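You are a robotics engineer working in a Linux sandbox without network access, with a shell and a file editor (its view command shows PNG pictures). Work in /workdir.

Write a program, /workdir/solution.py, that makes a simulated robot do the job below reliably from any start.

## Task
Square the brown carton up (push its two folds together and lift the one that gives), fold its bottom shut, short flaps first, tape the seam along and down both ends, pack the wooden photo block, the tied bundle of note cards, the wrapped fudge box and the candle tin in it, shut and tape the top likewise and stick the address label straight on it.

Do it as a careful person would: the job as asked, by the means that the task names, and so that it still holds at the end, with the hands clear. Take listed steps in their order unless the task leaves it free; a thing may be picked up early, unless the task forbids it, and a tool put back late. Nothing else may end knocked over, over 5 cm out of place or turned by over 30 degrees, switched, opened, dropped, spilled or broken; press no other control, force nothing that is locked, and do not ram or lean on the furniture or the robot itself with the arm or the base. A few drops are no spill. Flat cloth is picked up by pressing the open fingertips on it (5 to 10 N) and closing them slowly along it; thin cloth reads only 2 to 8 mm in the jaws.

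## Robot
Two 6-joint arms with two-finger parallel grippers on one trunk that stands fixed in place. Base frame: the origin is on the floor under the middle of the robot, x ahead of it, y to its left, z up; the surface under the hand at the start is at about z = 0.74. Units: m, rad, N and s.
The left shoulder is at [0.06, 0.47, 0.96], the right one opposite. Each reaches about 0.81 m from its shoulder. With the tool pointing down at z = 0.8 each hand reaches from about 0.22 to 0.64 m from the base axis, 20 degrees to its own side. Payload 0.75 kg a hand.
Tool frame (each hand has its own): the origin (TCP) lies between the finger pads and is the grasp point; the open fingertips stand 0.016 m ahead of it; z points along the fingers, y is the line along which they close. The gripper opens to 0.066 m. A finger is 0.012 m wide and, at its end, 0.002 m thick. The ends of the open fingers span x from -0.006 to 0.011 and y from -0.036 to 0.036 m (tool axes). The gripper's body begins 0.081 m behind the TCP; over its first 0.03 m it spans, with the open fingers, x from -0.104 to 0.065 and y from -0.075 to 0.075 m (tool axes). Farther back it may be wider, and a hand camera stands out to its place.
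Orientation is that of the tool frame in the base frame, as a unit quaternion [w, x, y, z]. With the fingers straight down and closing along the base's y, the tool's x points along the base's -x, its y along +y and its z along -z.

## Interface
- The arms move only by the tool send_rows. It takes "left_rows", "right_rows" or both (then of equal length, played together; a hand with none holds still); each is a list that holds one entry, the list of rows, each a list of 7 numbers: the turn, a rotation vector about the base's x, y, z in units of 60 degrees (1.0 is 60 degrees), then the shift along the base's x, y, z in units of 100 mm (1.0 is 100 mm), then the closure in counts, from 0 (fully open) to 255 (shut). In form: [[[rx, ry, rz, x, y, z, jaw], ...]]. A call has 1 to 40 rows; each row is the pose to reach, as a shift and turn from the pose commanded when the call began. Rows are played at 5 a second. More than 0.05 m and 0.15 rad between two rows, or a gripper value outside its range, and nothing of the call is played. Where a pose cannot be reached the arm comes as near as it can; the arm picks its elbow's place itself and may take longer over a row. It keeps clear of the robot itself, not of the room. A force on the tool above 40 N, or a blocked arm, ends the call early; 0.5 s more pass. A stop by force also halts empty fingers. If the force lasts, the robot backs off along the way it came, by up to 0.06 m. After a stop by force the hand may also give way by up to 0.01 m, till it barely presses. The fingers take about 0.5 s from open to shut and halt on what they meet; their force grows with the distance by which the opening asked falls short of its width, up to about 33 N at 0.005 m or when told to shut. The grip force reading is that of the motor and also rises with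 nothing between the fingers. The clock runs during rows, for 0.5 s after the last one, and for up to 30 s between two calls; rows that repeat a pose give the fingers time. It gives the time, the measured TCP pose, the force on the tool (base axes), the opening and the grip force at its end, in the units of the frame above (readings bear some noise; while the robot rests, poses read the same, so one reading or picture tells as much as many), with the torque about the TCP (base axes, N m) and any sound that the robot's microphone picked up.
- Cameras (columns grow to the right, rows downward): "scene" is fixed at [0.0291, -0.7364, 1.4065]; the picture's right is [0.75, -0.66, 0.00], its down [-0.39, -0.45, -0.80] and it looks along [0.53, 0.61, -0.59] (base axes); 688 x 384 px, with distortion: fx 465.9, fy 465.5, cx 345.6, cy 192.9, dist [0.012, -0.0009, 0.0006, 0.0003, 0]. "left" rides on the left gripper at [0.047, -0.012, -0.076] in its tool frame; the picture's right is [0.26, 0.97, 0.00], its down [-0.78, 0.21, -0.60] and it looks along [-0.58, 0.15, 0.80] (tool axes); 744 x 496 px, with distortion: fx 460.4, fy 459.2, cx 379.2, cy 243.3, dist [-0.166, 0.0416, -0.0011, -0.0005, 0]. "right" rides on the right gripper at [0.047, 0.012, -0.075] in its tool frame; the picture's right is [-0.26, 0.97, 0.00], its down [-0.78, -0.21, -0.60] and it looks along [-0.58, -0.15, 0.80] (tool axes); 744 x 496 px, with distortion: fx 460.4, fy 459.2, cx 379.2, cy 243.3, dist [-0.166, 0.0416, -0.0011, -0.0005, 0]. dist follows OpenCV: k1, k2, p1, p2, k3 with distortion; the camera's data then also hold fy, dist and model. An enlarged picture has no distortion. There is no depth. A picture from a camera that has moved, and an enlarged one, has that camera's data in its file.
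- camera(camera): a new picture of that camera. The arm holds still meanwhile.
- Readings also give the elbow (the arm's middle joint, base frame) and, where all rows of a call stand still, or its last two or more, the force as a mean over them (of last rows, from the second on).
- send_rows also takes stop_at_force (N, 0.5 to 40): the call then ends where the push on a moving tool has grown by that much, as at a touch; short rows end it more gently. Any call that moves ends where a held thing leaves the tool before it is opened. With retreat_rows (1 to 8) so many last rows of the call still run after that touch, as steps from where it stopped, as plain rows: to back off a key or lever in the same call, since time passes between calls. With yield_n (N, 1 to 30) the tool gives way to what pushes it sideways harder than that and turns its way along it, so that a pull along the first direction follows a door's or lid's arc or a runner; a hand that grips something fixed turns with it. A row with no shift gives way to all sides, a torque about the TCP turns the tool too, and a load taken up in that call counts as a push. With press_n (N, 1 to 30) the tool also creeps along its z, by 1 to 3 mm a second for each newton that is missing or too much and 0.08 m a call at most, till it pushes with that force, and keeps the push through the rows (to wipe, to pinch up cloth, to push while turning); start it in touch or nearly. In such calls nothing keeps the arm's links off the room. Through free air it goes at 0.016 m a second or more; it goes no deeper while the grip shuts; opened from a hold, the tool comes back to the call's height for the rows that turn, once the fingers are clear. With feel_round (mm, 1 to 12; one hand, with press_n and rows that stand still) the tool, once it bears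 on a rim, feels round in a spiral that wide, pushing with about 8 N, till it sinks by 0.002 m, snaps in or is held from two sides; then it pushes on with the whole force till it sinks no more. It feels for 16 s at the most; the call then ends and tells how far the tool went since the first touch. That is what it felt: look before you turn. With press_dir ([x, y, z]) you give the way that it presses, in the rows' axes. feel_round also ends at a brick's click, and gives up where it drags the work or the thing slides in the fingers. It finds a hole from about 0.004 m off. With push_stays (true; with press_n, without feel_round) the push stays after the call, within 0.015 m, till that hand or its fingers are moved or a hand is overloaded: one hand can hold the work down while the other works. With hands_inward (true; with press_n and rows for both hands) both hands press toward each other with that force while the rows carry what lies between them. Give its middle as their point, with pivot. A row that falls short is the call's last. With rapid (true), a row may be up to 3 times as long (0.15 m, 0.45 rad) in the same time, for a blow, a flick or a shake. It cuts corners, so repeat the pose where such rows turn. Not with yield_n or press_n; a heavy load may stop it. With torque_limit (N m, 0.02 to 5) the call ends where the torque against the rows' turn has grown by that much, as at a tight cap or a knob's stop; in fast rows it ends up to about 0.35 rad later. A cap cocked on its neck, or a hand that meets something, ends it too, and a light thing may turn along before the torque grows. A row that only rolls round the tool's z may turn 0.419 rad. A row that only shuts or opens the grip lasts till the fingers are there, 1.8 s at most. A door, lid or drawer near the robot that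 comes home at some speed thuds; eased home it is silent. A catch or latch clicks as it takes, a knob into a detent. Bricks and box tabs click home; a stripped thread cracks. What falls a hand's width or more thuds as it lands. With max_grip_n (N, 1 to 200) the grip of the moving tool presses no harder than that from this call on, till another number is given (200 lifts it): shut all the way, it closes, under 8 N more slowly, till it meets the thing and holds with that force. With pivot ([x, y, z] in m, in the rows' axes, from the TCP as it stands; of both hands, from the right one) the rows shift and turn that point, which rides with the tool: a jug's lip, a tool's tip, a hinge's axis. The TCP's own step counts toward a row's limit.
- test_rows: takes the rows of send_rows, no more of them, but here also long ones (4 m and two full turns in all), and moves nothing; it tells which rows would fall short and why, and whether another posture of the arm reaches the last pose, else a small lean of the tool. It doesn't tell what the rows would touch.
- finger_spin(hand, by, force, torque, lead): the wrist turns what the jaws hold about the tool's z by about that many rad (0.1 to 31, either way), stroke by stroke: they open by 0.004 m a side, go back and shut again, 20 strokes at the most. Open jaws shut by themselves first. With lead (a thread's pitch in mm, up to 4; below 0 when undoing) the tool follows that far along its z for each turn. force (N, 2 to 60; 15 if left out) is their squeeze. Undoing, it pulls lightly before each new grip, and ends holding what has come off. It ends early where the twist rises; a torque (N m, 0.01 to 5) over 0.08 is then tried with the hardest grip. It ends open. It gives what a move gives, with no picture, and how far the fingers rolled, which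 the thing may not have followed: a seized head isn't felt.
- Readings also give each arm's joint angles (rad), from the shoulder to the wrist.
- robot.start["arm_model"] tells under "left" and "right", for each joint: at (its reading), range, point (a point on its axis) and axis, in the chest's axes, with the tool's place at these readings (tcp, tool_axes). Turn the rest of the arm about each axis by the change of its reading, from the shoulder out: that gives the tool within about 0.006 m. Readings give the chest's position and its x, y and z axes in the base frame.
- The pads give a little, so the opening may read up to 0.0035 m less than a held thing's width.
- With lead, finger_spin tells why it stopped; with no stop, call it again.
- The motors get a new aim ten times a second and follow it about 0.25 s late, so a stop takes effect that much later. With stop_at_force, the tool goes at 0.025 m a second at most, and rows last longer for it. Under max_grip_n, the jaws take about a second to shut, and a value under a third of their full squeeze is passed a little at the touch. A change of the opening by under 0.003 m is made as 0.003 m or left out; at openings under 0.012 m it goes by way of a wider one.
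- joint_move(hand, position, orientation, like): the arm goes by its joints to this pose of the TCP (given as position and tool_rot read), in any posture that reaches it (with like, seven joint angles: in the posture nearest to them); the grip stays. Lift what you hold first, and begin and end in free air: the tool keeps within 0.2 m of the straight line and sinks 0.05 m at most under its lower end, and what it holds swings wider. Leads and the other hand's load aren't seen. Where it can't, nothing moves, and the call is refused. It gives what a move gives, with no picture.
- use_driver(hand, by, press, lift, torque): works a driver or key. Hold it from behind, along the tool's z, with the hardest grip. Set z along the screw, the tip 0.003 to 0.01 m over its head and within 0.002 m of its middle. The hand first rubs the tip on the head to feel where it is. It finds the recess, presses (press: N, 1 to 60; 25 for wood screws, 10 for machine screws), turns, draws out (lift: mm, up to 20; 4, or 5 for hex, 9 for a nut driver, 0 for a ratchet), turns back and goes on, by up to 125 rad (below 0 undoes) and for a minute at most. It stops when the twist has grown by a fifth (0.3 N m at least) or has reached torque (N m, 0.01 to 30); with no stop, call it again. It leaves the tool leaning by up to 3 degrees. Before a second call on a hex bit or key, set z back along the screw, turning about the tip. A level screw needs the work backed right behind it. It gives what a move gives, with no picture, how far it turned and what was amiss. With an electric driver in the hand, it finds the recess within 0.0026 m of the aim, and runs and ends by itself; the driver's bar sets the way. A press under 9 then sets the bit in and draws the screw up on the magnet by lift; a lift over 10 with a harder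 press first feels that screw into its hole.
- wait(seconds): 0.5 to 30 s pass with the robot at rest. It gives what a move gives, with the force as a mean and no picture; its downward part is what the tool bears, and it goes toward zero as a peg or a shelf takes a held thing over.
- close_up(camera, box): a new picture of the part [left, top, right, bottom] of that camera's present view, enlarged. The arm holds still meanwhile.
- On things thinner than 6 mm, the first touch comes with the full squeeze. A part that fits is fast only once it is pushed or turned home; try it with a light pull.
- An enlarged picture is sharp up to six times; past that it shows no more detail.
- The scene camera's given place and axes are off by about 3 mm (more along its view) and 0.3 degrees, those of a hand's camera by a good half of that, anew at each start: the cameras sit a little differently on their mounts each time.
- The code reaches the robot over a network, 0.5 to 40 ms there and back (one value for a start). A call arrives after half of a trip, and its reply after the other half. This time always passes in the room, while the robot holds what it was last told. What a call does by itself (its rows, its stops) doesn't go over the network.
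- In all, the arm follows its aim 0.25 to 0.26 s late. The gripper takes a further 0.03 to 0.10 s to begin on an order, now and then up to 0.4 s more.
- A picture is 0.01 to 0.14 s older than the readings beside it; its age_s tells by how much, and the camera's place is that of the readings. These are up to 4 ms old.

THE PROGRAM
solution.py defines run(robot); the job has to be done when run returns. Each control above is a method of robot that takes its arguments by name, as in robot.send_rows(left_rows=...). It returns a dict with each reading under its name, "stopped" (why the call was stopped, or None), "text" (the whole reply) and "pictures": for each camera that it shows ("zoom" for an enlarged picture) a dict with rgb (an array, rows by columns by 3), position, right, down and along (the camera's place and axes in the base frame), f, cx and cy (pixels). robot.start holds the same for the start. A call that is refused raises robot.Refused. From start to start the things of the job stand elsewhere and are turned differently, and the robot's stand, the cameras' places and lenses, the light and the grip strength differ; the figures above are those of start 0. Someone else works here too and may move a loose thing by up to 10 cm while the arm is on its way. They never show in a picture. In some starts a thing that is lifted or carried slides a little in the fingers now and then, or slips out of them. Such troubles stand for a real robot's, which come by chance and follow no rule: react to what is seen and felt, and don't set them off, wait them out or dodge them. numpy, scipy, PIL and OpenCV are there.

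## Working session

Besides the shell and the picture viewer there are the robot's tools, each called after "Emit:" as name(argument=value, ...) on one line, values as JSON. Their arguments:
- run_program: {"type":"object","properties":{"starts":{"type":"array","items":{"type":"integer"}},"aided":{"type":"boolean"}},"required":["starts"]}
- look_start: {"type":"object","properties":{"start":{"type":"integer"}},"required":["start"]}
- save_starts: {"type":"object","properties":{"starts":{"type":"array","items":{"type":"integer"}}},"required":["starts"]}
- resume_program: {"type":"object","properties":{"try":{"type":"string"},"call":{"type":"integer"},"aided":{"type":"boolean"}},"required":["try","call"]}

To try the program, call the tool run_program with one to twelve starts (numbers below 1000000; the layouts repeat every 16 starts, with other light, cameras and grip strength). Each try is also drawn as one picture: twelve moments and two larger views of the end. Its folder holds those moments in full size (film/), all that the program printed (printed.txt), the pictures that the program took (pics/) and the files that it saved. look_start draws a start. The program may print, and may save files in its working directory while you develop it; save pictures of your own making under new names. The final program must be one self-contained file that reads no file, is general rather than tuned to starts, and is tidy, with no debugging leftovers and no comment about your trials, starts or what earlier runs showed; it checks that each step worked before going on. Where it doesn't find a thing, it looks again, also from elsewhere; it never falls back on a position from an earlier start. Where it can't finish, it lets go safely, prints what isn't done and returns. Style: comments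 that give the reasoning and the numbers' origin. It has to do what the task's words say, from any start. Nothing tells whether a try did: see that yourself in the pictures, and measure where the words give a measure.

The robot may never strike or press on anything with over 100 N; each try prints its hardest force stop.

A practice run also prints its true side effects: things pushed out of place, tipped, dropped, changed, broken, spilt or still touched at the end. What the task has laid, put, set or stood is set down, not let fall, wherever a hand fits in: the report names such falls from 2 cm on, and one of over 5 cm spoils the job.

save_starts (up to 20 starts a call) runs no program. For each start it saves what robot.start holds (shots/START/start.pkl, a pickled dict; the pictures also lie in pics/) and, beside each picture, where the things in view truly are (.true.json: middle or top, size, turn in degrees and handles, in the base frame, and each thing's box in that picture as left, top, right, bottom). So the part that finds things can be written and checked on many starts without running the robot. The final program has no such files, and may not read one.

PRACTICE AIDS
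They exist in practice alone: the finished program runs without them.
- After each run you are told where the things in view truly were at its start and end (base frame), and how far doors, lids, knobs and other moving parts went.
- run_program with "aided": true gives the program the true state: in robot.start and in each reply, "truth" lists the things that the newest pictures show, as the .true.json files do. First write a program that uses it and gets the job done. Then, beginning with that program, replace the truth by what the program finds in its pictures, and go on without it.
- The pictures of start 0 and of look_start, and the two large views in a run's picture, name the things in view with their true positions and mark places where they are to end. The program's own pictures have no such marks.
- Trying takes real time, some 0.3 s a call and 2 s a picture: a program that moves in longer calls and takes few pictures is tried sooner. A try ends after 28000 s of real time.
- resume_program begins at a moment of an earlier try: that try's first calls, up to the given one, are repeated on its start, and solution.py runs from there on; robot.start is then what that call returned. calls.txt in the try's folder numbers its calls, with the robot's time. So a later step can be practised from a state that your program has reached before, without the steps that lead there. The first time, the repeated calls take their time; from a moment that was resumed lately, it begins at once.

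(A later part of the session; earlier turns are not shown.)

```bash
cd /workdir; wc -l src/*.py; cat src/m_label.py; cat src/w_main.py
```

```text
   121 src/a_base.py
    30 src/b_cam.py
    68 src/c_kin.py
   119 src/c_room.py
   267 src/d_arm.py
   188 src/e_calib.py
   172 src/f_sight.py
   277 src/g_things.py
   357 src/h_bench.py
   183 src/i_carry.py
   427 src/j_carton.py
   293 src/k_tape.py
   109 src/l_pack.py
   122 src/m_label.py
   115 src/w_main.py
   106 src/x_dev.py
  2954 total


PINCH = -0.04  # the label stands out over its feeder from x = -0.057 to -0.034
# The fingertips' x and height in the label's axes, and their pitch. Drawn off backward and up, the label peels free.
PEELING = [(PINCH, -0.001, 15), (-0.05, 0.009, 15), (-0.09, 0.019, 15), (-0.14, 0.049, 15), (-0.14, 0.12, 15)]
# The free end hangs down and lands first, so the hand draws back as it sinks and the label lies down without a hump.
LAYING = [(-0.026, 0.062, 15), (-0.028, 0.042, 15), (-0.036, 0.024, 17), (PINCH, 0.011, 20)]


def pinching(F, skew, x, z, pitch, back=0.0):
    """The left hand, closing upright; `skew` turns it about the fingertips, and `back` draws it back along itself."""
    return F @ at_tip(vec(x, 0, z) - back * heading(skew), rot_z(skew) @ aim(rot_y(pitch * DEG) @ X, Z))


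def dabbing(F, x, z):
    return F @ hand_at((x, 0, z), 11, 0, -Y)


def label_frames(bench, box):
    return shifted(bench.label.T, LABEL_LEVEL * Z), shifted(box.T, box.top * Z)


def label_sweeps(bench, box, skew):
    F, top = label_frames(bench, box)
    fetch = [pinching(F, skew, *stop) for stop in PEELING + [(*PEELING[0], 0.06)]]
    lay = [pinching(top, skew, *stop) for stop in LAYING + [(*LAYING[-1], 0.09)]]
    dabs = [Hand(bench.right, dabbing(top, x, z), 0.043) for x in (0.04, -0.047) for z in (0, 0.06)]
    fetch, lay = (Sweep(Hand(bench.left, T, 0.022, True) for T in poses) for poses in (fetch, lay))
    return fetch, lay, Sweep(dabs, box.solids)


def plan_label(bench):
    """Where the box is to stand, and the skew of the pinch. The level hand needs the room before the feeder."""
    def merit(option):
        box = Box(option[0], RIM_UPRIGHT, [90] * 4)
        fetch, lay, dabs = label_sweeps(bench, box, option[1])
        value = min(fetch.merit(bench.fixtures(bench.label) + box.solids), (lay + dabs).merit(bench.fixtures()))
        return value if value <= 0 or option[0] is bench.box.place else min(value, caging_merit(bench, box))

    places = [(0, bench.box.place)] + [(0.15 - y / 5, vec(x, y, yaw * DEG)) for x in bench.front + vec(0.09, 0.13)
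                                       for y in np.arange(-0.26, -0.05, 0.04) for yaw in (-90, -70, -50)]
    options = [(cost + abs(skew) / 100, (place, skew * DEG))
               for cost, place in places for skew in (0, 15, -15, -30, -40)]
    return choose(options, merit, "the address label")


def take_label(bench, skew):
    label, arm = bench.label, bench.left
    middle = label.T[:3, 3] + LABEL_LEVEL * Z
    pictures = [bench.view([arm], label, middle, way, 0.24) for way in (vec(-0.3, 0.1, 1), vec(-1, 0.5, 0.8))]
    bench.confirm(label, *pictures)
    F = shifted(label.T, LABEL_LEVEL * Z)
    bench.travel(arm, pinching(F, skew, PINCH, 0.004, 15, 0.055), flip=True, jaw=0.022)
    bench.settle(arm)
    bench.go(arm, pinching(F, skew, *PEELING[0]), step=0.01)
    bench.settle(arm)
    bench.grip(arm, SHUT, max_grip_n=200)
    bench.go(arm, *(pinching(F, skew, *stop) for stop in PEELING[1:-1]), step=0.007)
    bench.go(arm, pinching(F, skew, *PEELING[-1]))


def dab(bench, top, x, stay=False):
    """The right hand's fingertips press on the label, one to either side of its middle line."""
    arm = bench.right
    bench.go(arm, dabbing(top, x, 0.015))
    arm.push = -6 * Z
    bench.go(arm, dabbing(top, x, 0.001), step=0.005)
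    if not stay:
        arm.relax()
        bench.go(arm, dabbing(top, x, 0.015), step=0.008)


def lay_label(bench, skew):
    """The left hand lays the label along the seam, and lets go once the right one has pressed the far half on."""
    left, right = bench.arms
    top = label_frames(bench, bench.box)[1]
    bench.travel(left, pinching(top, skew, LAYING[0][0], 0.11, 15), flip=True)
    bench.go(left, pinching(top, skew, *LAYING[0]))
    bench.settle(left)
    bench.go(left, *(pinching(top, skew, *stop) for stop in LAYING[1:]), step=0.005)
    bench.travel(right, dabbing(top, 0.04, 0.07), jaw=0.043)
    dab(bench, top, 0.04)
    dab(bench, top, 0.005, stay=True)
    bench.grip(left, 0.008)
    for back, step in ((0.012, 0.004), (0.045, 0.008), (0.09, 0.02)):
        bench.go(left, pinching(top, skew, *LAYING[-1], back), step=step)
    bench.park(left)
    right.relax()
    bench.go(right, dabbing(top, 0.005, 0.04), step=0.008)


def see_label(bench):
    """The label on the box, or None."""
    pictures, box = bench.see_box(), bench.box
    label = stuck_label(box.top, box.place[2])
    return label if label.find(pictures, box.place[:2] - 0.05, box.place[:2] + 0.05) else None


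def label_once(bench):
    """Gives the angle between the label and the seam."""
    if not see_label(bench):
        place, skew = plan_label(bench)
        slide_box(bench, place)
        bench.park(bench.right)
        take_label(bench, skew)
        lay_label(bench, skew)
    top = label_frames(bench, bench.box)[1]
    bench.park(bench.left)
    bench.travel(bench.right, dabbing(top, 0.005, 0.04), jaw=0.043)
    for x in (0.005, -0.022, -0.047, 0.047):
        dab(bench, top, x)
    bench.go(bench.right, dabbing(top, 0.047, 0.07))
    label = see_label(bench)
    if not label:
        raise Failed("the label isn't on the box")
    return gap(label.T, bench.box.T)[1]


def stick_label(bench):
    askew = bench.attempt(label_once)
    if askew > 8 * DEG:
        raise Failed(f"the label is {askew / DEG:.0f} degrees askew")


def closing_sweep(bench, box):
    return (flap_sweep(bench, box, on_short_flap, (-18, 90, 155)) + flap_sweep(bench, box, on_long_flap, (-15, 90)) +
            taping_sweep(bench, box))


def work_sweep(bench, place):
    """Both hands work on the box at this place, bottom up and upright."""
    upright = Box(place, RIM_UPRIGHT, (0, 0, -60, -60))
    return (closing_sweep(bench, Box(place, RIM_BOTTOM_UP)) + closing_sweep(bench, upright) +
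            flap_sweep(bench, upright, in_long_flap, (12, -105)) + flap_sweep(bench, upright, on_long_flap, (-75,)))


def plan_spots(bench):
    """Choose where the carton is to be for each step: within reach, and as far right as that and the gun allow."""
    fixtures = bench.fixtures()

    def overhang(place):
        return max(0, bench.front - apply(on_table(*place), outline(LONG, WIDE, 0))[:, 0].min())

    def for_work(place):
        merit = work_sweep(bench, place).merit(bench.fixtures(bench.gun))
        if merit > 0:  # the left arm is nearly stretched, and the box may stand 0.012 m off and creep as it is taped
            merit = min(merit, max(0.05, work_sweep(bench, place + (0.02, -0.028, 0)).merit([])))
        try:
            return merit if merit <= 0 or plan_raising(bench, Box(place, RIM_BOTTOM_UP, (90, 90, 50, 50))) else 0
        except Failed:
            return 0

    def for_turning(place):
        return min(turning_sweep(bench, place).merit(fixtures), caging_merit(bench, Box(place, RIM_BOTTOM_UP)))

    def for_packing(place):
        return packing_sweep(bench, Box(place, RIM_UPRIGHT, (0, 0, -60, -60))).merit(fixtures)

    def grid(y_from, y_to, yaws, cost):
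        return [(cost(x, y, yaw) + 5 * overhang(place), place)
                for x in np.arange(0.345, 0.44, 0.015) for y in np.arange(y_from, y_to, 0.02) for yaw in yaws
                for place in [vec(x, y, yaw * DEG)] if overhang(place) < 0.045]

    y_work = np.clip(bench.gun.place[1] + 0.45, -0.1, 0)
    spots = bench.spots = {"gun": bench.gun.place, "flat": choose_flat_spot(bench)}
    places = grid(-0.12, 0.05, (-60, -50, -40),
                  lambda x, y, yaw: 2 * abs(y - y_work) + abs(yaw + 50) / 100 + abs(x - 0.375))
    spots["work"] = choose(places, for_work, "working on the box")
    places = grid(-0.2, 0.01, (-90,), lambda x, y, yaw: abs(y - spots["work"][1] + 0.04) + abs(x - 0.4))
    spots["turn"] = choose(places, for_turning, "turning the box over")
    places = grid(-0.27, -0.05, (-90, -70, -50), lambda x, y, yaw: 2 * (y + 0.27) + abs(yaw + 50) / 200 + abs(x - 0.39))
    spots["pack"] = choose(places, for_packing, "packing")
    stations = [box_in_stance(standing_up(spots["flat"])[-1]).T, on_table(*spots["work"]), on_table(*spots["turn"])]
    feet = [FOOT.moved(F) for a, b in zip(stations, stations[1:]) for F in line(a, b, 0.04, 0.2)]
    round_it = block(-0.13, 0.13, -0.17, 0.17, 0, 0.01).moved(on_table(*spots["pack"]))  # a hand must get at the wares
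    sweeps = [squaring_sweep(bench, spots["flat"]), work_sweep(bench, spots["work"]),
              turning_sweep(bench, spots["turn"]), Sweep([], feet + [round_it])]
    bench.wanted = np.concatenate([sweep.low for sweep in sweeps])


def empty_hands(bench):
    """Stop pushing, let go of any flap, and put back what the hands hold."""
    for arm in bench.arms:
        arm.relax()
        arm.goal, arm.q_goal = arm.pose, arm.q  # a move may have been given up before it was played
    bench.regain()
    for arm in bench.arms:
        if not arm.thing and arm.jaw == SHUT and arm.width > 0.0007:
            bench.grip(arm, min(arm.width + 0.02, OPEN))
    for arm in bench.arms:
        if arm.thing is bench.gun:
            bench.park(bench.left)
            return_gun(bench)
        elif arm.thing:
            bench.travel(arm, shifted(arm.taken_at, 0.03 * Z))
            put_down(bench, arm, arm.taken_at, on_top=True)


def bring_to_work(bench):
    bench.see_wares()
    bench.attempt(pull_box, bench.spots["work"])
    make_room(bench, closing_sweep(bench, bench.box))


def shut_flaps(bench):
    bench.attempt(fold_short_flaps)
    bench.attempt(fold_long_flaps)


def tidy_up(bench):
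    fetch_gun(bench, slack=3)  # 0.036 m and 15 degrees, well within what the task allows
    bench.park()


STEPS = [("finding the things", [survey, touch_table, plan_spots]),
         ("squaring the carton", [clear_table, square_up]),
         ("folding its bottom shut", [bring_to_work, shut_flaps]),
         ("taping the bottom", [tape_seam]),
         ("packing", [turn_over, open_up, pack_all]),
         ("shutting the top", [bring_to_work, shut_flaps]),
         ("taping the top", [tape_seam]),
         ("sticking the label on", [stick_label]),
         ("tidying up", [tidy_up])]


def run(robot):
    bench = Bench(robot)
    for k, (_, actions) in enumerate(STEPS):
        try:
            for action in actions:
                action(bench)
        except Failed as why:
            print(f"Stopped, as {why}. Not done: {', '.join(name for name, _ in STEPS[k:])}.")
            for action in (empty_hands, Bench.park):
                with contextlib.suppress(Failed):
                    action(bench)
            return
```

```bash
cd /workdir; cat src/k_tape.py; cat runs/103_start96/out.txt | cut -c1-250 | tail -60
```

```text
ROLLER = vec(0, 0, GUN_AXIS)
GUN_GRIP = at_tip(vec(-0.185, 0.031, GUN_AXIS - 0.017), aim(-Z, -Y))  # on the handle, as near the roll as there is room
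GUN_LOAD = 0.6
HANDLE = 0.022

# The roller's way in the box's axes: x, height over the top, the gun's slant, and the face that it presses on. Its
# radius is 0.012 m. A stop is given twice where a face is first met. On the walls the gun slants steeply: the push
# then runs nearly along the handle, which would otherwise rock between the pads before the roller bears enough.
# The far wall is met well under the short flap's crease, whose groove would hold the roller. There the slant also
# keeps the blade off the tape. It bites at about -44 degrees; with the roller any lower, the roll meets the edge first.
FACES = {None: 0 * X, "near": -X, "top": -Z, "far": X}
UP_THE_END = [(0.14, -0.05, 45, None), (0.1155, -0.05, 48, "near"), (0.1155, -0.046, 54, "near"),
              (0.1155, -0.022, 56, "near"), (0.1155, 0.0, 56, "near")]
ONTO_THE_TOP = [(0.117, 0.029, 30, None), (0.087, 0.025, 20, None), (0.087, 0.012, 20, "top"),
                (0.087, 0.012, 20, "top"), (0.058, 0.012, 10, "top")]
ALONG = [(0.03, 0.012, 3, "top")]
ACROSS_AND_DOWN = [(-0.01, 0.012, -12, "top"), (-0.05, 0.012, -31, "top"), (-0.094, 0.012, -55, "top"),
                   (-0.124, 0.013, -60, None), (-0.124, -0.021, -62, None), (-0.1155, -0.021, -64, "far"),
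                   (-0.1155, -0.021, -64, "far"), (-0.1155, -0.035, -64, "far"), (-0.1155, -0.05, -60, "far")]
CUTTING = [(-0.1155, z, slant, "far") for z, last in ((-0.051, -30), (-0.042, -30), (-0.032, -26))
           for slant in range(-50, last + 1, 4)]
AWAY = [(-0.14, -0.05, -38, None), (-0.16, 0.04, -15, None), (-0.05, 0.09, 0, None)]
ROLLER_PUSH = 6  # the tape takes from about 5 N on
ROCKING = 8  # as the handle rocks between the pads, the roller sinks by so many times what the jaws are prised open
READY, SHOWING = (0.2, -0.04, 0, None), (0.19, 0.03, 0, None)
TAPE_WEB = block(0, 0.089, -0.0002, 0.0002, -0.024, 0.024).moved(pose((-0.009, -0.006, GUN_AXIS), rot_z(122 * DEG)))


def gun_at(box, x, z, slant, *_):
    """The gun's pose with its roller over the seam's line. At no slant the handle points straight up."""
    u = -vec(math.sin(slant * DEG), 0, math.cos(slant * DEG))
    return box.T @ pose((x, 0, box.top + z), np.column_stack([u, cross(-Y, u), -Y])) @ pose(-ROLLER)


def holding_seam(box, z):
    """The left hand's open fingers press both long flaps down, at the end that is taped last."""
    return box.T @ hand_at((-0.06, 0, box.top + z), -20, 0, Y)


def holding_margin(box, x, z):
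    """The left hand presses beside the tape's track, leaning out of the gun's way."""
    return box.T @ hand_at((x, 0.057, box.top + z), -15, 40, vec(-1, -0.3, 0))


def gun_sweep(bench, poses):
    return Sweep((Hand(bench.right, G @ GUN_GRIP, HANDLE, True) for G in poses),
                 (part.moved(G) for G in poses for part in bench.gun.parts))


def taping_sweep(bench, box):
    holds = [holding_seam(box, 0), holding_seam(box, 0.07),
             holding_margin(box, -0.04, 0), holding_margin(box, -0.13, 0.05)]
    stops = [READY] + (UP_THE_END + ONTO_THE_TOP + ALONG + ACROSS_AND_DOWN)[::2] + CUTTING[5:6] + AWAY
    return Sweep(Hand(bench.left, T, OPEN) for T in holds) + gun_sweep(bench, [gun_at(box, *stop) for stop in stops])


def raising(lying, ready, x, y, roll, haste):
    """The gun's poses from lying to hanging ready; x, y is where the grip is while the gun is tipped up.

    Held level, it would twist in the fingers, so its nose stays on the table until it hangs steeply. It is first
    swung to point left, and the hand rolls a little, as that is the way which the wrist's range allows. With more
    haste the grip is drawn back sooner, so that the swinging nose keeps off what stands behind.
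    """
    grip, yaw, poses = apply(lying, GUN_GRIP[:3, 3]), place_of(lying)[2], []
    for s in np.linspace(0, 1, 25):
        up = np.interp(s, (0.06, 0.3, 1), (0, 12, 63))
        R = (rot_z(np.interp(s, (0, 0.3, 1), (yaw, 0.45 * yaw + 55 * DEG, 100 * DEG))) @ rot_y(up * DEG) @
             rot_x(-roll * DEG * max(0, 1 - up / 30)))
        p = grip + vec((x - grip[0]) * min(1, haste * s), (y - grip[1]) * min(1, 2 * s), 0) - R @ GUN_GRIP[:3, 3]
        if up:
            p[2] = TABLE - 0.008 * R[2, 0]
        poses.append(pose(p, R))
    a, b = apply(poses[-1], GUN_GRIP[:3, 3]), apply(ready, GUN_GRIP[:3, 3])
    turn = math.atan2(ready[1, 2], ready[0, 2]) % (2 * math.pi) - 100 * DEG
    for s in np.linspace(0, 1, 25)[1:]:
        R = rot_z(100 * DEG + turn * s) @ rot_y((63 + 27 * min(1, 2 * s)) * DEG)
        poses.append(pose(a + (b - a) * s + 0.04 * math.sin(math.pi * s) * Z - R @ GUN_GRIP[:3, 3], R))
    return poses


def plan_raising(bench, box):
    arm, ready = bench.right, gun_at(box, *READY)
    solids = [solid.grown(-0.005) for solid in bench.fixtures(bench.gun)] + box.solids

    def merit(option):
        poses = raising(bench.gun.T, ready, *option)
        first = arm.chain.ik(poses[0] @ GUN_GRIP, True)
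        # The forearm's roll starts near its limit, which has to be the one that it then turns away from.
        if first is None or first[3] < 0:
            return -1
        return gun_sweep(bench, poses[:8] + poses[8::3]).merit(solids, ease=0.06)

    options = [(abs(x - 0.42) + abs(y + 0.48) + roll / 50 + haste / 20, (x, y, roll, haste)) for x in (0.38, 0.42)
               for y in (-0.48, -0.52, -0.57) for roll in (3, 5, 7.5, 10, 13, 16) for haste in (2, 6)]
    return choose(options, merit, "raising the tape gun")


def grip_handle(bench, arm, T, flip):
    bench.travel(arm, shifted(T, 0.07 * Z), flip, OPEN)
    bench.settle(arm)
    bench.go(arm, T, step=0.012)
    if arm.lag[2] < 0.006:
        bench.grip(arm, SHUT, max_grip_n=200)
    if abs(arm.width - HANDLE) > 0.005:
        bench.grip(arm, OPEN)
        bench.shift(arm, 0.08 * Z)
        raise Failed("the fingers miss the tape gun's handle")


def take_gun(bench):
    gun, arm, box = bench.gun, bench.right, bench.box
    bench.confirm(gun, bench.view([arm], gun, apply(gun.T, gun.middle), vec(-0.15, 0, 1), 0.33))
    way = raising(gun.T, gun_at(box, *READY), *plan_raising(bench, box))
    make_room(bench, gun_sweep(bench, way[::2]))
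    grip_handle(bench, arm, way[0] @ GUN_GRIP, True)
    bench.hold(arm, gun, GUN_GRIP, 0)
    bench.gun_way = way
    move_gun(bench, range(1, len(way)))


def move_gun(bench, stations):
    """Along a part of the gun's way. The hand bears none of the weight at first, then some, then all."""
    arm = bench.right
    for share, group in itertools.groupby(stations, lambda k: (k >= 2) + (k >= 25)):
        arm.load = GUN_LOAD * share / 2
        bench.play({arm: [bench.gun_way[k] @ arm.grasp for k in group]})


def return_gun(bench):
    """Lay the gun back where it was, by the way it came."""
    arm, way = bench.right, bench.gun_way
    # Only a slide along the handle lasts; a turn in the fingers is undone as the gun comes to lie.
    arm.carry(bench.gun, shifted(GUN_GRIP, (arm.grasp - GUN_GRIP)[0, 3] * X), arm.load)
    station = int(np.argmin([np.dot(gap(arm.goal, G @ arm.grasp), (1, 0.2)) for G in way]))
    bench.travel(arm, way[station] @ arm.grasp, flip=True)
    move_gun(bench, range(station, -1, -1))
    bench.gun.guessed = True
    bench.release(arm, OPEN)
    bench.shift(arm, 0.08 * Z, step=0.015)
    bench.park(arm)


def fetch_gun(bench, slack=2):
    """Draw the lying gun back to its place by the handle, if it has slipped out or crept away with use."""
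    gun, home = bench.gun, bench.spots["gun"]
    holds = [(abs(lean) / 100 + abs(side) / 30, [Hand(arm, GUN_GRIP @ pose(R=R), OPEN, flip)])
             for arm in bench.arms for flip in (False, True) for lean in (0, -15, 15) for side in (0, -6, 6)
             for turn in (0, math.pi) for R in [rot_y(lean * DEG) @ rot_x(side * DEG) @ rot_z(turn)]]
    for _ in range(6):
        if gun.guessed:
            bench.seek(gun)
            gun.guessed = False
        if is_at(gun, home, slack):
            return
        (hand,), stations = plan_stage(bench, gun, home, holds)
        bench.park(bench.other(hand.arm))
        gun.guessed, slack = True, 1.5
        grip_handle(bench, hand.arm, gun.T @ hand.T, hand.flip)
        shove(bench, gun, [hand], stations)
        bench.grip(hand.arm, OPEN)
        bench.shift(hand.arm, 0.07 * Z)
    raise Failed("the tape gun doesn't get back to its place")


def see_gun(bench):
    """The gun turns and slides a little in the fingers, and its tape takes only within 0.01 m of the seam's line."""
    box, arm, gun = bench.box, bench.right, bench.gun
    bench.go(arm, gun_at(box, *SHOWING) @ arm.grasp)
    G, grip = arm.pose @ inv(arm.grasp), arm.grasp[:3, 3]
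    pictures = [bench.view([bench.left], gun, apply(G, (-0.06, 0.02, GUN_AXIS)), box.T[:3, :3] @ way, 0.3)
                for way in ((-1, 0, 0.5), (-1, -0.6, 0.6))]

    def moved(p):
        return pose(grip + p[:3], rot(p[3:])) @ pose(-grip)

    fit = best_of(Fit(pictures, lambda p: put(gun.parts + [TAPE_WEB], G @ moved(p)), (slide, 0, 0, 0, turn * DEG, 0),
                      (0.015, 0.003, 0.005, 0.04, 0.1, 0.04))
                  for slide in np.arange(0, 0.085, 0.01) for turn in range(-9, 10, 3))
    if fit.support < 0.55:
        raise Failed("the tape gun can't be made out in the hand")
    # A hanging gun may not follow a turn of the hand, so the hand is only shifted.
    arm.carry(gun, shifted(arm.grasp, ROLLER - apply(moved(fit.p), ROLLER)), GUN_LOAD)
    arm.held_width = arm.width
    bench.go(arm, gun_at(box, *READY) @ arm.grasp)
    if fit.p[0] > 0.03:  # on so long a lever, the handle would rock before the roller bears
        raise Failed("the tape gun has slid in the fingers")


def roll_tape(bench, stops, misses):
    """Tells whether tape was heard coming off the roll.

    `misses` tells for each face how far beyond its model the roller comes to rest; it is learnt on the way.
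    """
    arm, box, ripping = bench.right, bench.box, False
    roller = arm.push_at = apply(inv(arm.grasp), ROLLER)
    for x, z, slant, face in stops:
        way = box.T[:3, :3] @ FACES[face]
        arm.push = ROLLER_PUSH * way
        if face in ("near", "far"):
            z += ROCKING * np.clip(arm.width - arm.held_width, 0, 0.003)
        bench.go(arm, shifted(gun_at(box, x, z, slant), misses[face] * way) @ arm.grasp, step=0.008)
        ripping |= "rip" in bench.heard
        beyond = (apply(arm.pose, roller) - apply(arm.goal, roller)) @ way
        if arm.width > arm.held_width + 0.0018:  # the handle prises the jaws open, so the roller does bear
            beyond = min(beyond, 0)
        misses[face] = np.clip(misses[face] + 0.8 * beyond, -0.012, 0.02)
    return ripping


def lay_tape(bench):
    """The left hand holds the flaps shut; the right one rolls tape up one end, along the seam and down the other."""
    left, right, box, misses = bench.left, bench.right, bench.box, dict.fromkeys(FACES, 0.0)
    bench.see_box(arms=[left])
    see_gun(bench)
    bench.travel(left, holding_seam(box, 0.07), jaw=OPEN)
    left.push = -14 * Z
    bench.go(left, holding_seam(box, 0.002), step=0.006)
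    if not roll_tape(bench, UP_THE_END, misses):
        roll_tape(bench, [(0.15, -0.002, 25, None), READY], misses)
        left.relax()
        bench.go(left, holding_seam(box, 0.07))
        raise Failed("the tape doesn't take on the box's end")
    box.flaps[:] = 90 * DEG
    roll_tape(bench, ONTO_THE_TOP, misses)
    if right.lag @ box.T[:3, 0] > 0.011:  # the tape has pulled the roller back over the edge; land farther in
        roll_tape(bench, ONTO_THE_TOP[:1] + [(x - 0.015, *rest) for x, *rest in ONTO_THE_TOP[1:]], misses)
    # Hanging, the gun's weight has turned it one way in the fingers. Rolling on the top, it comes straight again and
    # goes a degree beyond, which is 0.003 m at the roller.
    right.grasp = shifted(right.grasp, (min(0, (GUN_GRIP - right.grasp)[2, 3]) - 0.003) * Z)
    roll_tape(bench, ALONG, misses)
    # The tape now keeps the flaps down. The left hand makes way, but still has to hold the box against the tape's pull.
    left.relax()
    bench.go(left, holding_seam(box, 0.03), shifted(holding_seam(box, 0.05), box.T[:3, :3] @ vec(-0.07, 0.03, 0)))
    bench.swing(left, holding_margin(box, -0.13, 0.05))
    bench.go(left, holding_margin(box, -0.04, 0.03), jaw=SHUT)
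    left.push = -14 * Z
    bench.go(left, holding_margin(box, -0.04, 0.002), step=0.008)
    roll_tape(bench, ACROSS_AND_DOWN, misses)
    for stop in CUTTING:
        roll_tape(bench, [stop], misses)
        if "snap" in bench.heard:
            break
    roll_tape(bench, AWAY[:2], misses)
    left.relax()
    bench.shift(left, box.T[:3, :3] @ vec(-0.025, 0.035, 0.035))
    bench.park(left)
    roll_tape(bench, AWAY[2:], misses)
    right.relax()
    box.taped = True


def check_tape(bench):
    """Tape has to show on both sides of the seam all along it, and down to 0.04 m under the top on both ends."""
    box = bench.box
    pictures = bench.see_box(loose=(2, 3))
    if not box.taped:
        raise Failed("the tape doesn't hold the flaps down")
    parts = {"seam": patch(-0.09, 0.09, -0.006, 0.006, box.top, 10, 2)}
    for arm, side, name in zip(bench.arms, (-1, 1), ("far end", "near end")):
        parts[name] = vec(*[(side * (LONG + CARD / 2), y, box.top - z)
                            for y in (-0.006, 0.006) for z in (0.015, 0.028, 0.04)])
        way = box.T[:3, :3] @ vec(1.3 * side, -0.3, 1)
        pictures.append(bench.view([arm], box, apply(box.T, parts[name].mean(0)), way, 0.3))
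    for name, points in parts.items():
        taped = False
        for picture in pictures:
            # The tape's colour is up to three times as deep as that of the card on either side; less where it glares.
            rows = apply(box.T, [points + y * Y for y in (0, -0.048, 0.048)])
            uv, seen = picture.pixels(rows)
            depth = np.linalg.norm(sample(picture.chroma, uv), axis=2)
            hidden = box.solids[0].grown(-0.001).hides(picture.eye, rows[0])
            taped = taped | (seen.all(0) & ~hidden & (depth[0] > 1.15 * depth[1:].max(0)))
        if taped.mean() < 0.8:
            raise Failed(f"the tape isn't on the {name}")


def tape_once(bench):
    fetch_gun(bench)
    if not is_at(bench.box, bench.spots["work"], 3):
        slide_box(bench, bench.spots["work"])
    make_room(bench, taping_sweep(bench, bench.box))
    bench.park(bench.left)
    take_gun(bench)
    lay_tape(bench)
    bench.attempt(empty_hands)
    check_tape(bench)


def tape_seam(bench):
    bench.see_wares()
    bench.attempt(tape_once, tries=5)
[357] ! ['heard: rip'] @ roll_tape<lay_tape
[361] ! ['heard: snap, rip'] @ roll_tape<lay_tape
[363] ! ['heard: rip'] @ roll_tape<lay_tape
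[375] ! ['heard: snap, rip'] @ roll_tape<lay_tape
[379] ! ['heard: snap'] @ roll_tape<lay_tape
[387] ! ['stopped in row 24 (right hand): the held thing left the tool; the commanded pose is now the measured one'] @ move_gun<return_gun
[387] RETRY: a move ended early: stopped in row 24 (right hand): the held thing left the tool; the commanded pose is now the measured one
[391]   saw photo block [0.384 0.144 1.126] sup 0.90 col 0.51 err [2.9 1.9] 0.1 @see_wares<tape_once<tape_seam
[391]   saw fudge box [  0.488   0.182 -94.246] sup 0.91 col 0.73 err [3.1 2.4] -0.2 @see_wares<tape_once<tape_seam
[391]   NOT candle tin [  0.587   0.22  135.   ] sup 0.80 col 0.22 err [7.3 3.3] 81.0 @see_wares<tape_once<tape_seam
[391]   saw note cards [ 0.33   0.218 90.843] sup 0.87 col 0.78 err [2.8 1.9] -0.2 @see_wares<tape_once<tape_seam
[393]   saw candle tin [  0.583   0.217 135.   ] sup 0.89 col 0.86 err [ 3.1 -0.3] 81.0 @see_wares<tape_once<tape_seam
[400]   saw tape gun [  0.481  -0.43  108.072] sup 0.83 col 2.61 err [ 3.5 -2.9] -0.9 @find<seek<fetch_gun
[409]   saw tape gun [ 0.626 -0.655 -4.172] sup 0.92 col 2.58 err [-2.2 -2.9] -0.2 @find<seek<fetch_gun
[414]   saw box [ 0.36  -0.102] [-49.  88.  90.  90.  90.  90.] sup 0.80 err [0.7 1. ] -0.6 | bb=90 fb=90 lb=90 lw=88 rb=90 @find<see_box<check_tape
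[419] RETRY: the tape isn't on the far end
[421]   saw photo block [0.382 0.143 1.343] sup 0.90 col 0.51 err [1.5 0.6] 0.3 @see_wares<tape_seam<steps
[421]   saw fudge box [  0.486   0.182 -93.96 ] sup 0.91 col 0.75 err [1.1 1.6] 0.0 @see_wares<tape_seam<steps
[421]   saw candle tin [  0.585   0.22  135.   ] sup 0.84 col 0.48 err [4.5 2.9] 81.0 @see_wares<tape_seam<steps
[421]   saw note cards [ 0.328  0.216 90.996] sup 0.87 col 0.77 err [1.1 0.3] -0.0 @see_wares<tape_seam<steps
[425]   saw tape gun [ 0.623 -0.655 -4.425] sup 0.91 col 2.47 err [-4.7 -2.8] -0.4 @confirm<take_gun<tape_once
[430]   right holds tape gun w=0.023
[433] ! ['stopped in row 24 (right hand): the held thing left the tool; the commanded pose is now the measured one'] @ move_gun<take_gun
[433] RETRY: a move ended early: stopped in row 24 (right hand): the held thing left the tool; the commanded pose is now the measured one
[437]   saw photo block [0.384 0.144 1.099] sup 0.90 col 0.52 err [2.8 1.6] 0.1 @see_wares<tape_seam<steps
[437]   saw fudge box [  0.488   0.182 -94.258] sup 0.91 col 0.76 err [3.1 2.1] -0.3 @see_wares<tape_seam<steps
[437]   NOT candle tin [  0.587   0.22  135.   ] sup 0.80 col -0.22 err [7.3 3. ] 81.0 @see_wares<tape_seam<steps
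[437]   saw note cards [ 0.33   0.218 90.852] sup 0.87 col 0.75 err [2.7 1.7] -0.1 @see_wares<tape_seam<steps
[439]   saw candle tin [  0.583   0.218 135.   ] sup 0.85 col 0.86 err [3.4 1.3] 81.0 @see_wares<tape_seam<steps
[446]   NOT tape gun [  0.421  -0.291 182.299] sup 0.19 col 0.73 err [-107.9  -61.9] 67.3 @find<seek<fetch_gun
[446]   NOT tape gun [  0.596  -0.472 -28.249] sup 0.17 col 0.69 err [  67.6 -243.4] 36.8 @find<seek<fetch_gun
[446]   NOT tape gun [  0.502  -0.235 133.709] sup 0.28 col 0.72 err [-26.4  -6. ] 18.7 @find<seek<fetch_gun
[448]   NOT tape gun [  0.556  -0.218 104.321] sup 0.15 col 1.19 err [27.6 11.1] -10.7 @find<seek<fetch_gun
[448]   NOT tape gun [  0.577  -0.299 109.31 ] sup 0.26 col 0.90 err [ 48.  -70.2] -5.7 @find<seek<fetch_gun
[448]   NOT tape gun [  0.473  -0.242 126.181] sup 0.22 col 1.08 err [-55.2 -12.8] 11.2 @find<seek<fetch_gun
[451]   NOT tape gun [  0.575  -0.238 100.195] sup 0.30 col 1.40 err [46.9 -9.3] -14.8 @find<seek<fetch_gun
[451]   NOT tape gun [  0.547  -0.221 107.631] sup 0.25 col 1.42 err [18.6  8.5] -7.4 @find<seek<fetch_gun
[451]   NOT tape gun [  0.499  -0.242 120.134] sup 0.19 col 1.20 err [-29.2 -12.9] 5.1 @find<seek<fetch_gun
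[454]   NOT tape gun [  0.561  -0.225 103.396] sup 0.24 col 1.28 err [32.2  4.2] -11.6 @find<seek<fetch_gun
[454]   NOT tape gun [  0.52   -0.227 114.084] sup 0.25 col 1.21 err [-8.8  1.8] -0.9 @find<seek<fetch_gun
[454]   NOT tape gun [  0.539  -0.252 111.981] sup 0.30 col 1.08 err [ 10.6 -22.5] -3.0 @find<seek<fetch_gun
[456]   NOT tape gun [  0.546  -0.222 106.465] sup 0.21 col 1.31 err [17.8  7. ] -8.5 @find<seek<fetch_gun
[456]   NOT tape gun [  0.575  -0.239 100.502] sup 0.28 col 1.27 err [46.3 -9.5] -14.5 @find<seek<fetch_gun
[456]   NOT tape gun [  0.49   -0.238 121.312] sup 0.19 col 1.20 err [-39.   -9.3] 6.3 @find<seek<fetch_gun
[458]   NOT tape gun [  0.517  -0.489 -68.04 ] sup 0.20 col 0.63 err [ -11.8 -260.4] -3.0 @find<seek<fetch_gun
[458]   NOT tape gun [ 0.639 -0.289 63.526] sup 0.32 col 0.62 err [110.2 -60. ] -51.5 @find<seek<fetch_gun
[458]   NOT tape gun [  0.484  -0.255 142.468] sup 0.25 col 0.60 err [-44.4 -25.7] 27.5 @find<seek<fetch_gun
[460]   NOT tape gun [  0.558  -0.217 104.118] sup 0.16 col 1.20 err [29.2 11.7] -10.9 @find<seek<fetch_gun
[460]   NOT tape gun [  0.473  -0.217 121.952] sup 0.19 col 0.80 err [-55.5  12.3] 7.0 @find<seek<fetch_gun
[460]   NOT tape gun [  0.563  -0.299 114.45 ] sup 0.23 col 1.00 err [ 34.8 -70.4] -0.6 @find<seek<fetch_gun
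[463]   NOT tape gun [  0.575  -0.238 100.408] sup 0.29 col 1.41 err [46.9 -9. ] -14.6 @find<seek<fetch_gun
[463]   NOT tape gun [  0.547  -0.221 107.321] sup 0.26 col 1.34 err [18.9  8.3] -7.7 @find<seek<fetch_gun
[463]   NOT tape gun [  0.5    -0.242 119.825] sup 0.19 col 1.18 err [-28.6 -13. ] 4.8 @find<seek<fetch_gun
[466]   NOT tape gun [  0.558  -0.226 105.017] sup 0.23 col 1.21 err [29.5  3.1] -10.0 @find<seek<fetch_gun
[466]   NOT tape gun [  0.491  -0.236 122.015] sup 0.21 col 1.12 err [-37.5  -7. ] 7.0 @find<seek<fetch_gun
[466]   NOT tape gun [  0.519  -0.213 111.462] sup 0.17 col 1.06 err [-9.6 16.5] -3.5 @find<seek<fetch_gun
[468]   NOT tape gun [  0.547  -0.223 106.401] sup 0.22 col 1.30 err [18.2  6.5] -8.6 @find<seek<fetch_gun
[468]   NOT tape gun [  0.576  -0.238 100.289] sup 0.28 col 1.29 err [47.  -9.2] -14.7 @find<seek<fetch_gun
[468]   NOT tape gun [  0.486  -0.239 122.201] sup 0.19 col 1.17 err [-42.2  -9.9] 7.2 @find<seek<fetch_gun
[468] FAILED Failed("the tape gun can't be found") ['tape_seam:2502', 'attempt:1522', 'tape_once:2489', 'fetch_gun:2362', 'seek:1437']
```

```bash
cd /workdir; cat src/h_bench.py; ls runs/103_start96 runs/103_start92 | head -40
```

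```text
GAP = 0.025  # what a travelling arm keeps clear: for the tracking error, cut corners and the models' roughness
EASE = 0.15  # rad from the joint limits; the command lies up to 0.1 rad beyond the pose under a push
TRUNK = [block(-0.23, 0.18, -0.62, 0.62, 0.6, 0.82), block(-0.25, -0.12, -0.06, 0.06, 0, 1.6)]  # the deck, the mast

Hand = collections.namedtuple("Hand", "arm T width flip", defaults=(SHUT, False))


def gate(flip):
    """Joint angles high up, ahead of the shoulder, at which the wrist can change the way it is bent."""
    return vec(0, -0.4, 1.7, 0, -0.35 if flip else 0.35, 0)


class Sweep:
    """The room that a step takes with these hands and solids, and how well the arms reach their poses."""

    def __init__(self, hands, solids=()):
        self.hands, self.solids = list(hands), list(solids)

    def __add__(self, other):
        return Sweep(self.hands + other.hands, self.solids + other.solids)

    def points(self):
        return np.concatenate([h.arm.skin(h.arm.chain.ik(h.T, h.flip), h.width) for h in self.hands] +
                              [solid.skin(0.025) for solid in self.solids])

    @property
    def low(self):
        """The points at which a ware would be in the way; the tallest is 0.035 m high."""
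        return self.points[self.points[:, 2] < TABLE + 0.047]

    def merit(self, solids, gap=GAP, ease=EASE):
        """1 with reach and room to spare, below 0 without."""
        merit = 1.0
        for h in self.hands:
            merit = min(merit, h.arm.ease(h.T, h.flip) / ease)
            if merit < 0:
                return merit
        return min(merit, clearance(self.points, solids, gap) / gap)


def choose(options, merit, what):
    """Of the pairs (cost, option), the option whose merit exceeds its cost by most."""
    best, top = None, -math.inf
    for cost, option in sorted(options, key=lambda pair: pair[0]):
        if 1 - cost <= top:
            break
        value = merit(option)
        if value > 0 and value - cost > top:
            best, top = option, value - cost
    if best is None:
        raise NoRoom(f"there is no room or reach for {what}")
    return best


def shortest_way(arm, nodes, clear):
    """From the first of the joint angles `nodes` to the second. Only the legs of the best way so far are tested."""
    places = np.array([arm.chain.fk(q)[:3, 3] for q in nodes])
    cost = 0.1 + joint_gap(nodes[:, None], nodes) + 3 * np.linalg.norm(places[:, None] - places, axis=2)
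    passed = set()
    for _ in range(600):
        toward = shortest_path(cost, indices=1, return_predecessors=True)[1]
        if toward[0] < 0:
            break
        way = [0]
        while way[-1] != 1:
            way.append(toward[way[-1]])
        for leg in zip(way, way[1:]):
            if leg not in passed and not all(map(clear, joint_line(*nodes[list(leg)], 0.06))):
                cost[leg] = cost[leg[::-1]] = math.inf
                break
            passed.add(leg)
        else:
            return nodes[way[1:]]


class Bench(Rig):
    """The robot with what it knows of the table."""

    def __init__(self, robot):
        super().__init__(robot)
        self.wares, self.flat, self.gun, self.label = wares(), flat_carton(), tape_gun(), address_label()
        self.box = None
        self.front = self.edge = None  # x of the table's front edge, y of its left one
        self.table, self.backdrop = block(0.2, 1.2, -1.3, 0.5, 0.5, TABLE), []
        self.grey = {}  # the table's colour in each hand's camera
        self.spots = {}  # where the carton is to be for each step
        self.wanted = np.zeros((0, 3))  # low points that later steps will sweep

    def other(self, arm):
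        return self.right if arm is self.left else self.left

    def solids(self, things):
        return [solid for thing in things if thing and thing.place is not None for solid in thing.solids]

    def fixtures(self, *but):
        """What has to stay where it is."""
        return TRUNK + self.backdrop + self.solids(t for t in (self.gun, self.label) if t not in but)

    def things(self, *but):
        """All that stands on the table."""
        return self.fixtures(*but) + self.solids(t for t in self.wares + [self.flat, self.box] if t not in but)

    def room(self, arm):
        return self.things() + [self.table] + self.other(arm).solids + self.other(arm).cargo

    def route(self, arm, start, end):
        """Joint angles, from start (left out) to end, between which straight joint moves keep clear of the room."""
        solids, width = self.room(arm), max(arm.jaw, round(arm.width, 3))
        ends = [(arm.chain.fk(q), clearance(arm.skin(q, width), solids, GAP)) for q in (start, end)]

        def clear(q):
            # Where an end lies nearer than GAP to something, the way has only to gain room from there.
            p = arm.chain.fk(q)[:3, 3]
            need = min(GAP, *(room + gain * np.linalg.norm(p - T[:3, 3]) for T, room in ends)) - 0.003
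            return clearance(arm.skin(q, width), solids, GAP) >= need

        vias = [arm.chain.ik(PARK[arm.side]), gate(start[4] < 0)]
        for gain, turns in ((0.15, [0]), (0.08, [90, 180, 270]), (0.03, [45, 135, 225, 315])):
            for q, (T, _) in zip((start, end), ends):
                back = unit((arm.chain.shoulder - T[:3, 3]) * vec(1, 1, 0))
                ways = [far * rot_z(turn * DEG) @ back for turn in turns for far in (0.025, 0.08)]
                if turns == [0]:
                    ways += [0 * Z, -0.06 * T[:3, 2]]
                    vias += [q - vec(0, lift, 0, 0, 0, 0) for lift in (0.2, 0.5)]
                vias += [arm.chain.ik(shifted(T, Z * up + way), q[4] < 0)
                         for up in (0.01, 0.04, 0.1, 0.2) for way in ways]
            nodes = [start, end] + [q for q in vias if arm.chain.margin(q) > 0.05 and q[4] * start[4] > 0 and clear(q)]
            way = shortest_way(arm, np.array(nodes), clear)
            if way is not None:
                return way
        raise NoRoom(f"the {arm.side} arm finds no free way")

    def travel(self, arm, T, flip=False, jaw=None):
        """Through free air to the pose T."""
        end = arm.chain.ik(T, flip)
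        if end is None:
            raise Failed(f"the {arm.side} arm can't reach {np.round(T[:3, 3], 3)}")
        if flip != arm.flip:
            self.travel(arm, arm.chain.fk(gate(arm.flip)), arm.flip)
            self.jump(arm, gate(flip))
        for q in self.route(arm, arm.q_goal, end):
            self.swing(arm, arm.chain.fk(q))
        if jaw is not None and jaw != arm.jaw:
            self.grip(arm, jaw)

    def park(self, *arms):
        for arm in arms or self.arms:
            if gap(arm.goal, PARK[arm.side])[0] > 0.01:
                self.travel(arm, PARK[arm.side], jaw=None if arm.thing else OPEN)

    def picture(self, arm, subject):
        """A picture from where the hand is."""
        return Picture(self.look(arm), self.grey[arm.side], self.screens(arm, subject))

    def screens(self, arm, subject):
        """What may hide the subject from this hand's camera. The wares are too low for that."""
        return self.other(arm).solids + self.things(subject, *self.wares)[len(TRUNK):]

    def view(self, arms, subject, target, way, distance):
        """A picture of the target from about this direction and distance, by the arm that does it best."""
        spokes = aim(way, X + Y)
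        options = [(off / 90 + abs(far - 1) + abs(roll) / 900 + 0.2 * k, (arm, eye, roll * DEG))
                   for k, arm in enumerate(arms) for far in (1, 0.85, 1.2) for roll in range(-120, 121, 40)
                   for off in (0, 12, 25, 40) for turn in range(0, 360 if off else 1, 45)
                   for eye in [target + far * distance * spokes @ rot_z(turn * DEG) @ rot_y(off * DEG) @ Z]]
        rooms, screens = ({arm: self.room(arm) for arm in arms}, {arm: self.screens(arm, subject) for arm in arms})
        near = target + ring(0, 0, (0.1 if subject in self.wares else 0.2) * distance, 0, 8)

        def merit(option):
            arm, eye, roll = option
            hidden = np.any([solid.hides(eye, near) for solid in screens[arm]], axis=0).mean()
            return Sweep([Hand(arm, eye_pose(arm, eye, target, roll), OPEN)]).merit(rooms[arm], 0.035) - hidden

        arm, eye, roll = choose(options, merit, f"a look at the {subject.name}")
        self.travel(arm, eye_pose(arm, eye, target, roll), jaw=OPEN)
        return self.picture(arm, subject)

    def nearer_first(self, point):
        return sorted((arm for arm in self.arms if not arm.thing),
                      key=lambda arm: np.linalg.norm(point - arm.chain.shoulder))

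    def seek(self, thing):
        """Look for a thing that isn't where it was, from one new place after another."""
        middle, pictures = apply(thing.T, thing.middle), []
        for k, aside in enumerate([(0, 0), (0, 0.1), (0, -0.1), (0.08, 0), (-0.08, 0)]):
            target = middle + vec(*aside, 0)
            with contextlib.suppress(NoRoom):
                pictures.append(self.view(self.nearer_first(target), thing, target, vec(-0.3, 3 * aside[1], 1), 0.36))
                reach = 0.14 + 0.04 * k + np.linalg.norm(thing.middle[:2])
                if thing.find(pictures, middle[:2] - reach, middle[:2] + reach):
                    return
        raise Failed(f"the {thing.name} can't be found")

    def confirm(self, thing, *pictures):
        """Take the thing's exact place from the pictures. If it has moved, find it and have the step begin anew."""
        before, hands = thing.T, [(arm, arm.goal, arm.flip) for arm in self.arms]
        near = thing.check(pictures, thing.place) or thing.find(pictures, before[:2, 3] - 0.05, before[:2, 3] + 0.05)
        if not near:
            self.seek(thing)
        distance, angle = gap(before, thing.T)
        if distance > 0.012 or angle > 0.2:
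            raise Moved(f"the {thing.name} keeps moving")
        if not near:
            self.park()
            for hand in hands:
                self.travel(*hand)

    def see_wares(self):
        """Someone may have moved a ware into the way. One that doesn't show is sought again when its turn comes."""
        unseen = sorted((ware for ware in self.wares if ware.place is not None), key=lambda ware: ware.place[0])
        while unseen:
            ware, unseen = unseen[0], unseen[1:]
            with contextlib.suppress(Failed):
                group = [other.T[:3, 3] for other in [ware] + unseen if gap(other.T, ware.T)[0] < 0.24]
                middle = (ware.T[:3, 3] + 2 * np.mean(group, axis=0)) / 3
                picture = self.view(self.nearer_first(middle), ware, middle, vec(-0.2, 0, 1), 0.36)
                unseen = [other for other in unseen if not other.check([picture], other.place)]
                if not ware.check([picture], ware.place):
                    self.seek(ware)
            if not unseen:
                self.park()

    def see_box(self, within=0.02, loose=(), arms=None):
        """Fit the box to a picture from either side, and to more if these don't show it."""
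        box, pictures = self.box, []
        middle = apply(box.T, Z * box.rim)
        for k, way in enumerate([(-0.5, -0.5, 1), (-0.4, 0.6, 1), (-0.8, 0, 1), (0, 0, 1)]):
            able = arms or self.nearer_first(middle + 2 * Y * way[1])
            pictures.append(self.view(able, box, middle, vec(*way), 0.36 if k < 2 else 0.42))
            if k and box.find(pictures, within if k == 1 else 0.12, loose):
                return pictures
            # From a cramped posture a camera's place is less exact, and one such picture spoils the fit.
            if k > 1 and box.find(pictures[-2:], 0.12, loose):
                return pictures
        raise Failed("the box can't be made out")

    def feel(self, arm, way, most=0.03):
        """Go on in small steps until the fingers meet something: the tool then stays 3 mm behind its goal."""
        free = arm.lag @ way
        for _ in range(round(most / 0.0025)):
            self.shift(arm, 0.0025 * way)
            if free - arm.lag @ way > 0.003:
                return
        raise Failed(f"the {arm.side} hand doesn't meet what it feels for")

    def hold(self, arm, thing, grasp, load):
        """From now on the thing rides with the hand."""
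        arm.carry(thing, grasp, load)
        arm.held_width, arm.taken_at, thing.place = arm.width, arm.goal, None

    def check(self, reply):
        """Also watches the grips. What has slipped out is taken to lie under the hand, until it is seen again."""
        lost = []
        for arm in self.arms:
            left_it = f"{arm.side} hand): the held thing left" in reply["text"]
            if arm.thing and (left_it or arm.width < arm.held_width - 0.008):
                thing, yaw = arm.thing, place_of(arm.pose @ inv(arm.grasp))[2]
                thing.place, thing.guessed = np.r_[(arm.tip - rot_z(yaw) @ thing.middle)[:2], yaw], True
                lost.append(thing.name)
                arm.carry()
        super().check(reply)
        if lost:
            raise Failed(f"the {lost[0]} has slipped from the fingers")

    def release(self, arm, jaw):
        arm.thing.place = place_of(arm.goal @ inv(arm.grasp))
        arm.carry()
        self.grip(arm, jaw, max_grip_n=200)

    def attempt(self, action, *args, tries=4):
        """Do an action that begins with a look, and do it again if it goes wrong."""
        why = None
        while True:
            try:
                if why:
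                    self.recover(why)
                return action(self, *args)
            except Failed as trouble:
                why = trouble
                tries -= 0.4 if isinstance(why, Moved) else 1
                if tries <= 0 or isinstance(why, NoRoom):
                    raise

    def recover(self, why):
        """Get back to where any step can begin: nothing pushed, the hands empty, and all things' places known."""
        empty_hands(self)
        for ware in self.wares:
            if ware.guessed:
                find_fallen(self, ware)
        self.see_wares()
        with contextlib.suppress(Failed):  # the job may not need it any more
            fetch_gun(self)


# Camera places as for the calibration, in a row over the table.
SURVEY_EYES = {"left": [(0.36, 0.33, 1.17, 0), (0.36, 0.2, 1.17, 0), (0.36, 0.07, 1.17, 0)],
               "right": [(0.36, -0.12, 1.2, 0), (0.36, -0.3, 1.2, 10), (0.36, -0.48, 1.2, -20), (0.36, -0.64, 1.2, 0)]}


def survey(bench):
    """Calibrate the arms and find the table and all the things."""
    slanted, steep = calibrate(bench), []
    for moved in ((0, 0, 0, 0), (-0.04, 0, -0.05, 20), (0.04, 0, -0.08, -20)):
        eyes = {side: np.add(places, moved) for side, places in SURVEY_EYES.items()}
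        steep += tour(bench, eyes, lambda eye: vec(eye[0] + 0.05, eye[1], TABLE))
        bench.grey = {arm.side: table_grey([view for view in steep if view.arm is arm]) for arm in bench.arms}
        above, aside = ([Picture(view, bench.grey[view.arm.side]) for view in views] for views in (steep, slanted))
        missing = find_things(bench, above, above + aside)
        if not missing:
            return
    raise Failed(f"the {missing} can't be found")


def find_things(bench, above, around):
    """Returns the name of something that the pictures don't show, if there is any."""
    front, clear = straight_edge(above, 0.18, 0.36, (-0.55, 0.12), 0)
    edge, also = straight_edge(around, 0.05, 0.55, (front + 0.02, front + 0.35), 1)
    back, too = straight_edge(around, front + 0.3, front + 0.5, (edge - 0.68, edge - 0.38), 0)
    if min(clear, also, too) < 0.2:
        return "table's edge"
    # The leaflet, 0.42 m wide, stands on the line `back` and leans away by 36 degrees. Other things stand behind it.
    leaflet = block(-0.012, 0.03, -0.25, 0.25, 0, 0.33).moved(pose((back, edge - 0.525, TABLE), rot_y(36 * DEG)))
    bench.front, bench.edge = front, edge
    bench.backdrop = [leaflet, block(back + 0.06, 1.2, -1.3, 0.6, TABLE, TABLE + 0.2)]
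    areas = [(ware, above, (front, -0.25), (back, edge)) for ware in bench.wares]
    areas += [(bench.flat, above, (front + 0.05, -0.45), (back - 0.08, 0.05)),
              (bench.gun, above, (front + 0.22, -0.85), (back + 0.08, -0.28)),
              (bench.label, around, (front + 0.22, -0.2), (back + 0.04, edge - 0.05))]
    missing = [thing for thing, *area in areas if thing.place is None and not thing.find(*area)]
    for thing in missing:  # these get pictures of their own, round their likeliest place
        try:
            thing.place = thing.tried[0]
            bench.seek(thing)
        except Failed:
            thing.place = None
        bench.park()
    return next((thing.name for thing in missing if thing.place is None), None)


def touch_table(bench):
    """The cameras leave the height open by some 4 mm; each hand feels the table to settle it."""
    for arm in bench.arms:
        side = 1 if arm is bench.left else -1
        options = [(abs(x - 0.38) + abs(y - side * 0.1) + lean / 100, hand_at((x, y, TABLE), 0, side * lean, closing))
                   for x in np.arange(bench.front + 0.03, 0.55, 0.02) for y in np.arange(-0.6, bench.edge - 0.03, 0.02)
                   for lean in (0, 12) for closing in (Y, side * X)]
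        T = choose(options, lambda T: Sweep([Hand(arm, T)]).merit(bench.things()), "feeling the table")
        bench.travel(arm, shifted(T, 0.05 * Z), jaw=SHUT)
        bench.go(arm, shifted(T, 0.013 * Z), step=0.012)
        bench.feel(arm, -Z)
        arm.chain.shoulder[2] += TABLE - arm.tip[2]
        arm.goal = arm.chain.fk(arm.q_goal)
        bench.shift(arm, 0.06 * Z)
        bench.park(arm)
runs/103_start92:
calls.txt
film
film.png
log.pkl
marks
out.txt
pics
printed.txt
solution.py
views

runs/103_start96:
calls.txt
film
film.png
log.pkl
marks
out.txt
pics
printed.txt
solution.py
views
```

```bash
cd /workdir; grep -vE "saw (photo|fudge|candle|note)|NOT (candle|tape gun)" runs/103_start96/out.txt | cut -c1-230 | sed -n '/mark 8/,$p' | head -90; cat tr.py | head -40; cat fw.py | head -40
```

```text
# truth of named carton parts per call: tr.py run from to
from lib import *
run=sys.argv[1]; a,b=int(sys.argv[2]),int(sys.argv[3]); names=sys.argv[4:] or ['brown carton','brown carton back wall']
for n,name,w,kw,arms,tr in pickle.load(open(f'runs/{run}/log.pkl','rb')):
    T={t['name']:t for t in tr or []}
    if a<=n<=b and T:
        print(n,w.split('<')[0][:10],*[f"| {k[13:] or k} {np.round(np.array(T[k].get('centre',T[k].get('top')))*1e3).astype(int)} {T[k].get('yaw','')} {T[k].get('now','')}" for k in names if k in T])
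# true roller per call: fw.py run from to
from nw import *
if os.environ.get("GG"): exec(os.environ["GG"]); import nw; nw.GUN_GRIP=GUN_GRIP
run=sys.argv[1]; rng=[tuple(map(int,a.split('-'))) for a in sys.argv[2:]]
L=pickle.load(open(f'runs/{run}/log.pkl','rb')); txt=open(f'runs/{run}/out.txt').read(); snd={int(n):s for n,s in re.findall(r'\[(\d+)\] ! \[.heard: ([^\]]*)',txt)}
B=None
for n,name,w,kw,arms,tr in L:
    T={t['name']:t for t in tr or []}
    if 'brown carton inside' in T:
        t=T['brown carton inside']; y=t['yaw']*DEG
        if math.cos(y+50*DEG)<0: y+=math.pi
        B=pose((*t['top'][:2],0.909 if t['top'][2]>0.85 else 0.84),rot_z(y))
    if any(a<=n<=b for a,b in rng) and name=='send_rows' and 'red tape gun' in T:
        P,Gl,F,wd=arms[1]; G,r=true_gun(T['red tape gun'],P); G=inv(B)@G; nom=lambda A:np.round(apply(inv(B)@A@inv(GUN_GRIP),ROLLER)*1e3).astype(int)
        print(n,'true',np.round(apply(G,ROLLER)*1e3).astype(int),'hand',nom(P),'goal',nom(Gl),'sl',round(math.degrees(math.atan2(-G[0,0],-G[2,0]))),'turn',np.round(r[1:],1),f'w{wd*1e3:.1f}','F',np.round(F@B[:3,:3]).astype(int),'box',np.round(B[:2,3]*1e3).astype(int),snd.get(n,''))
```

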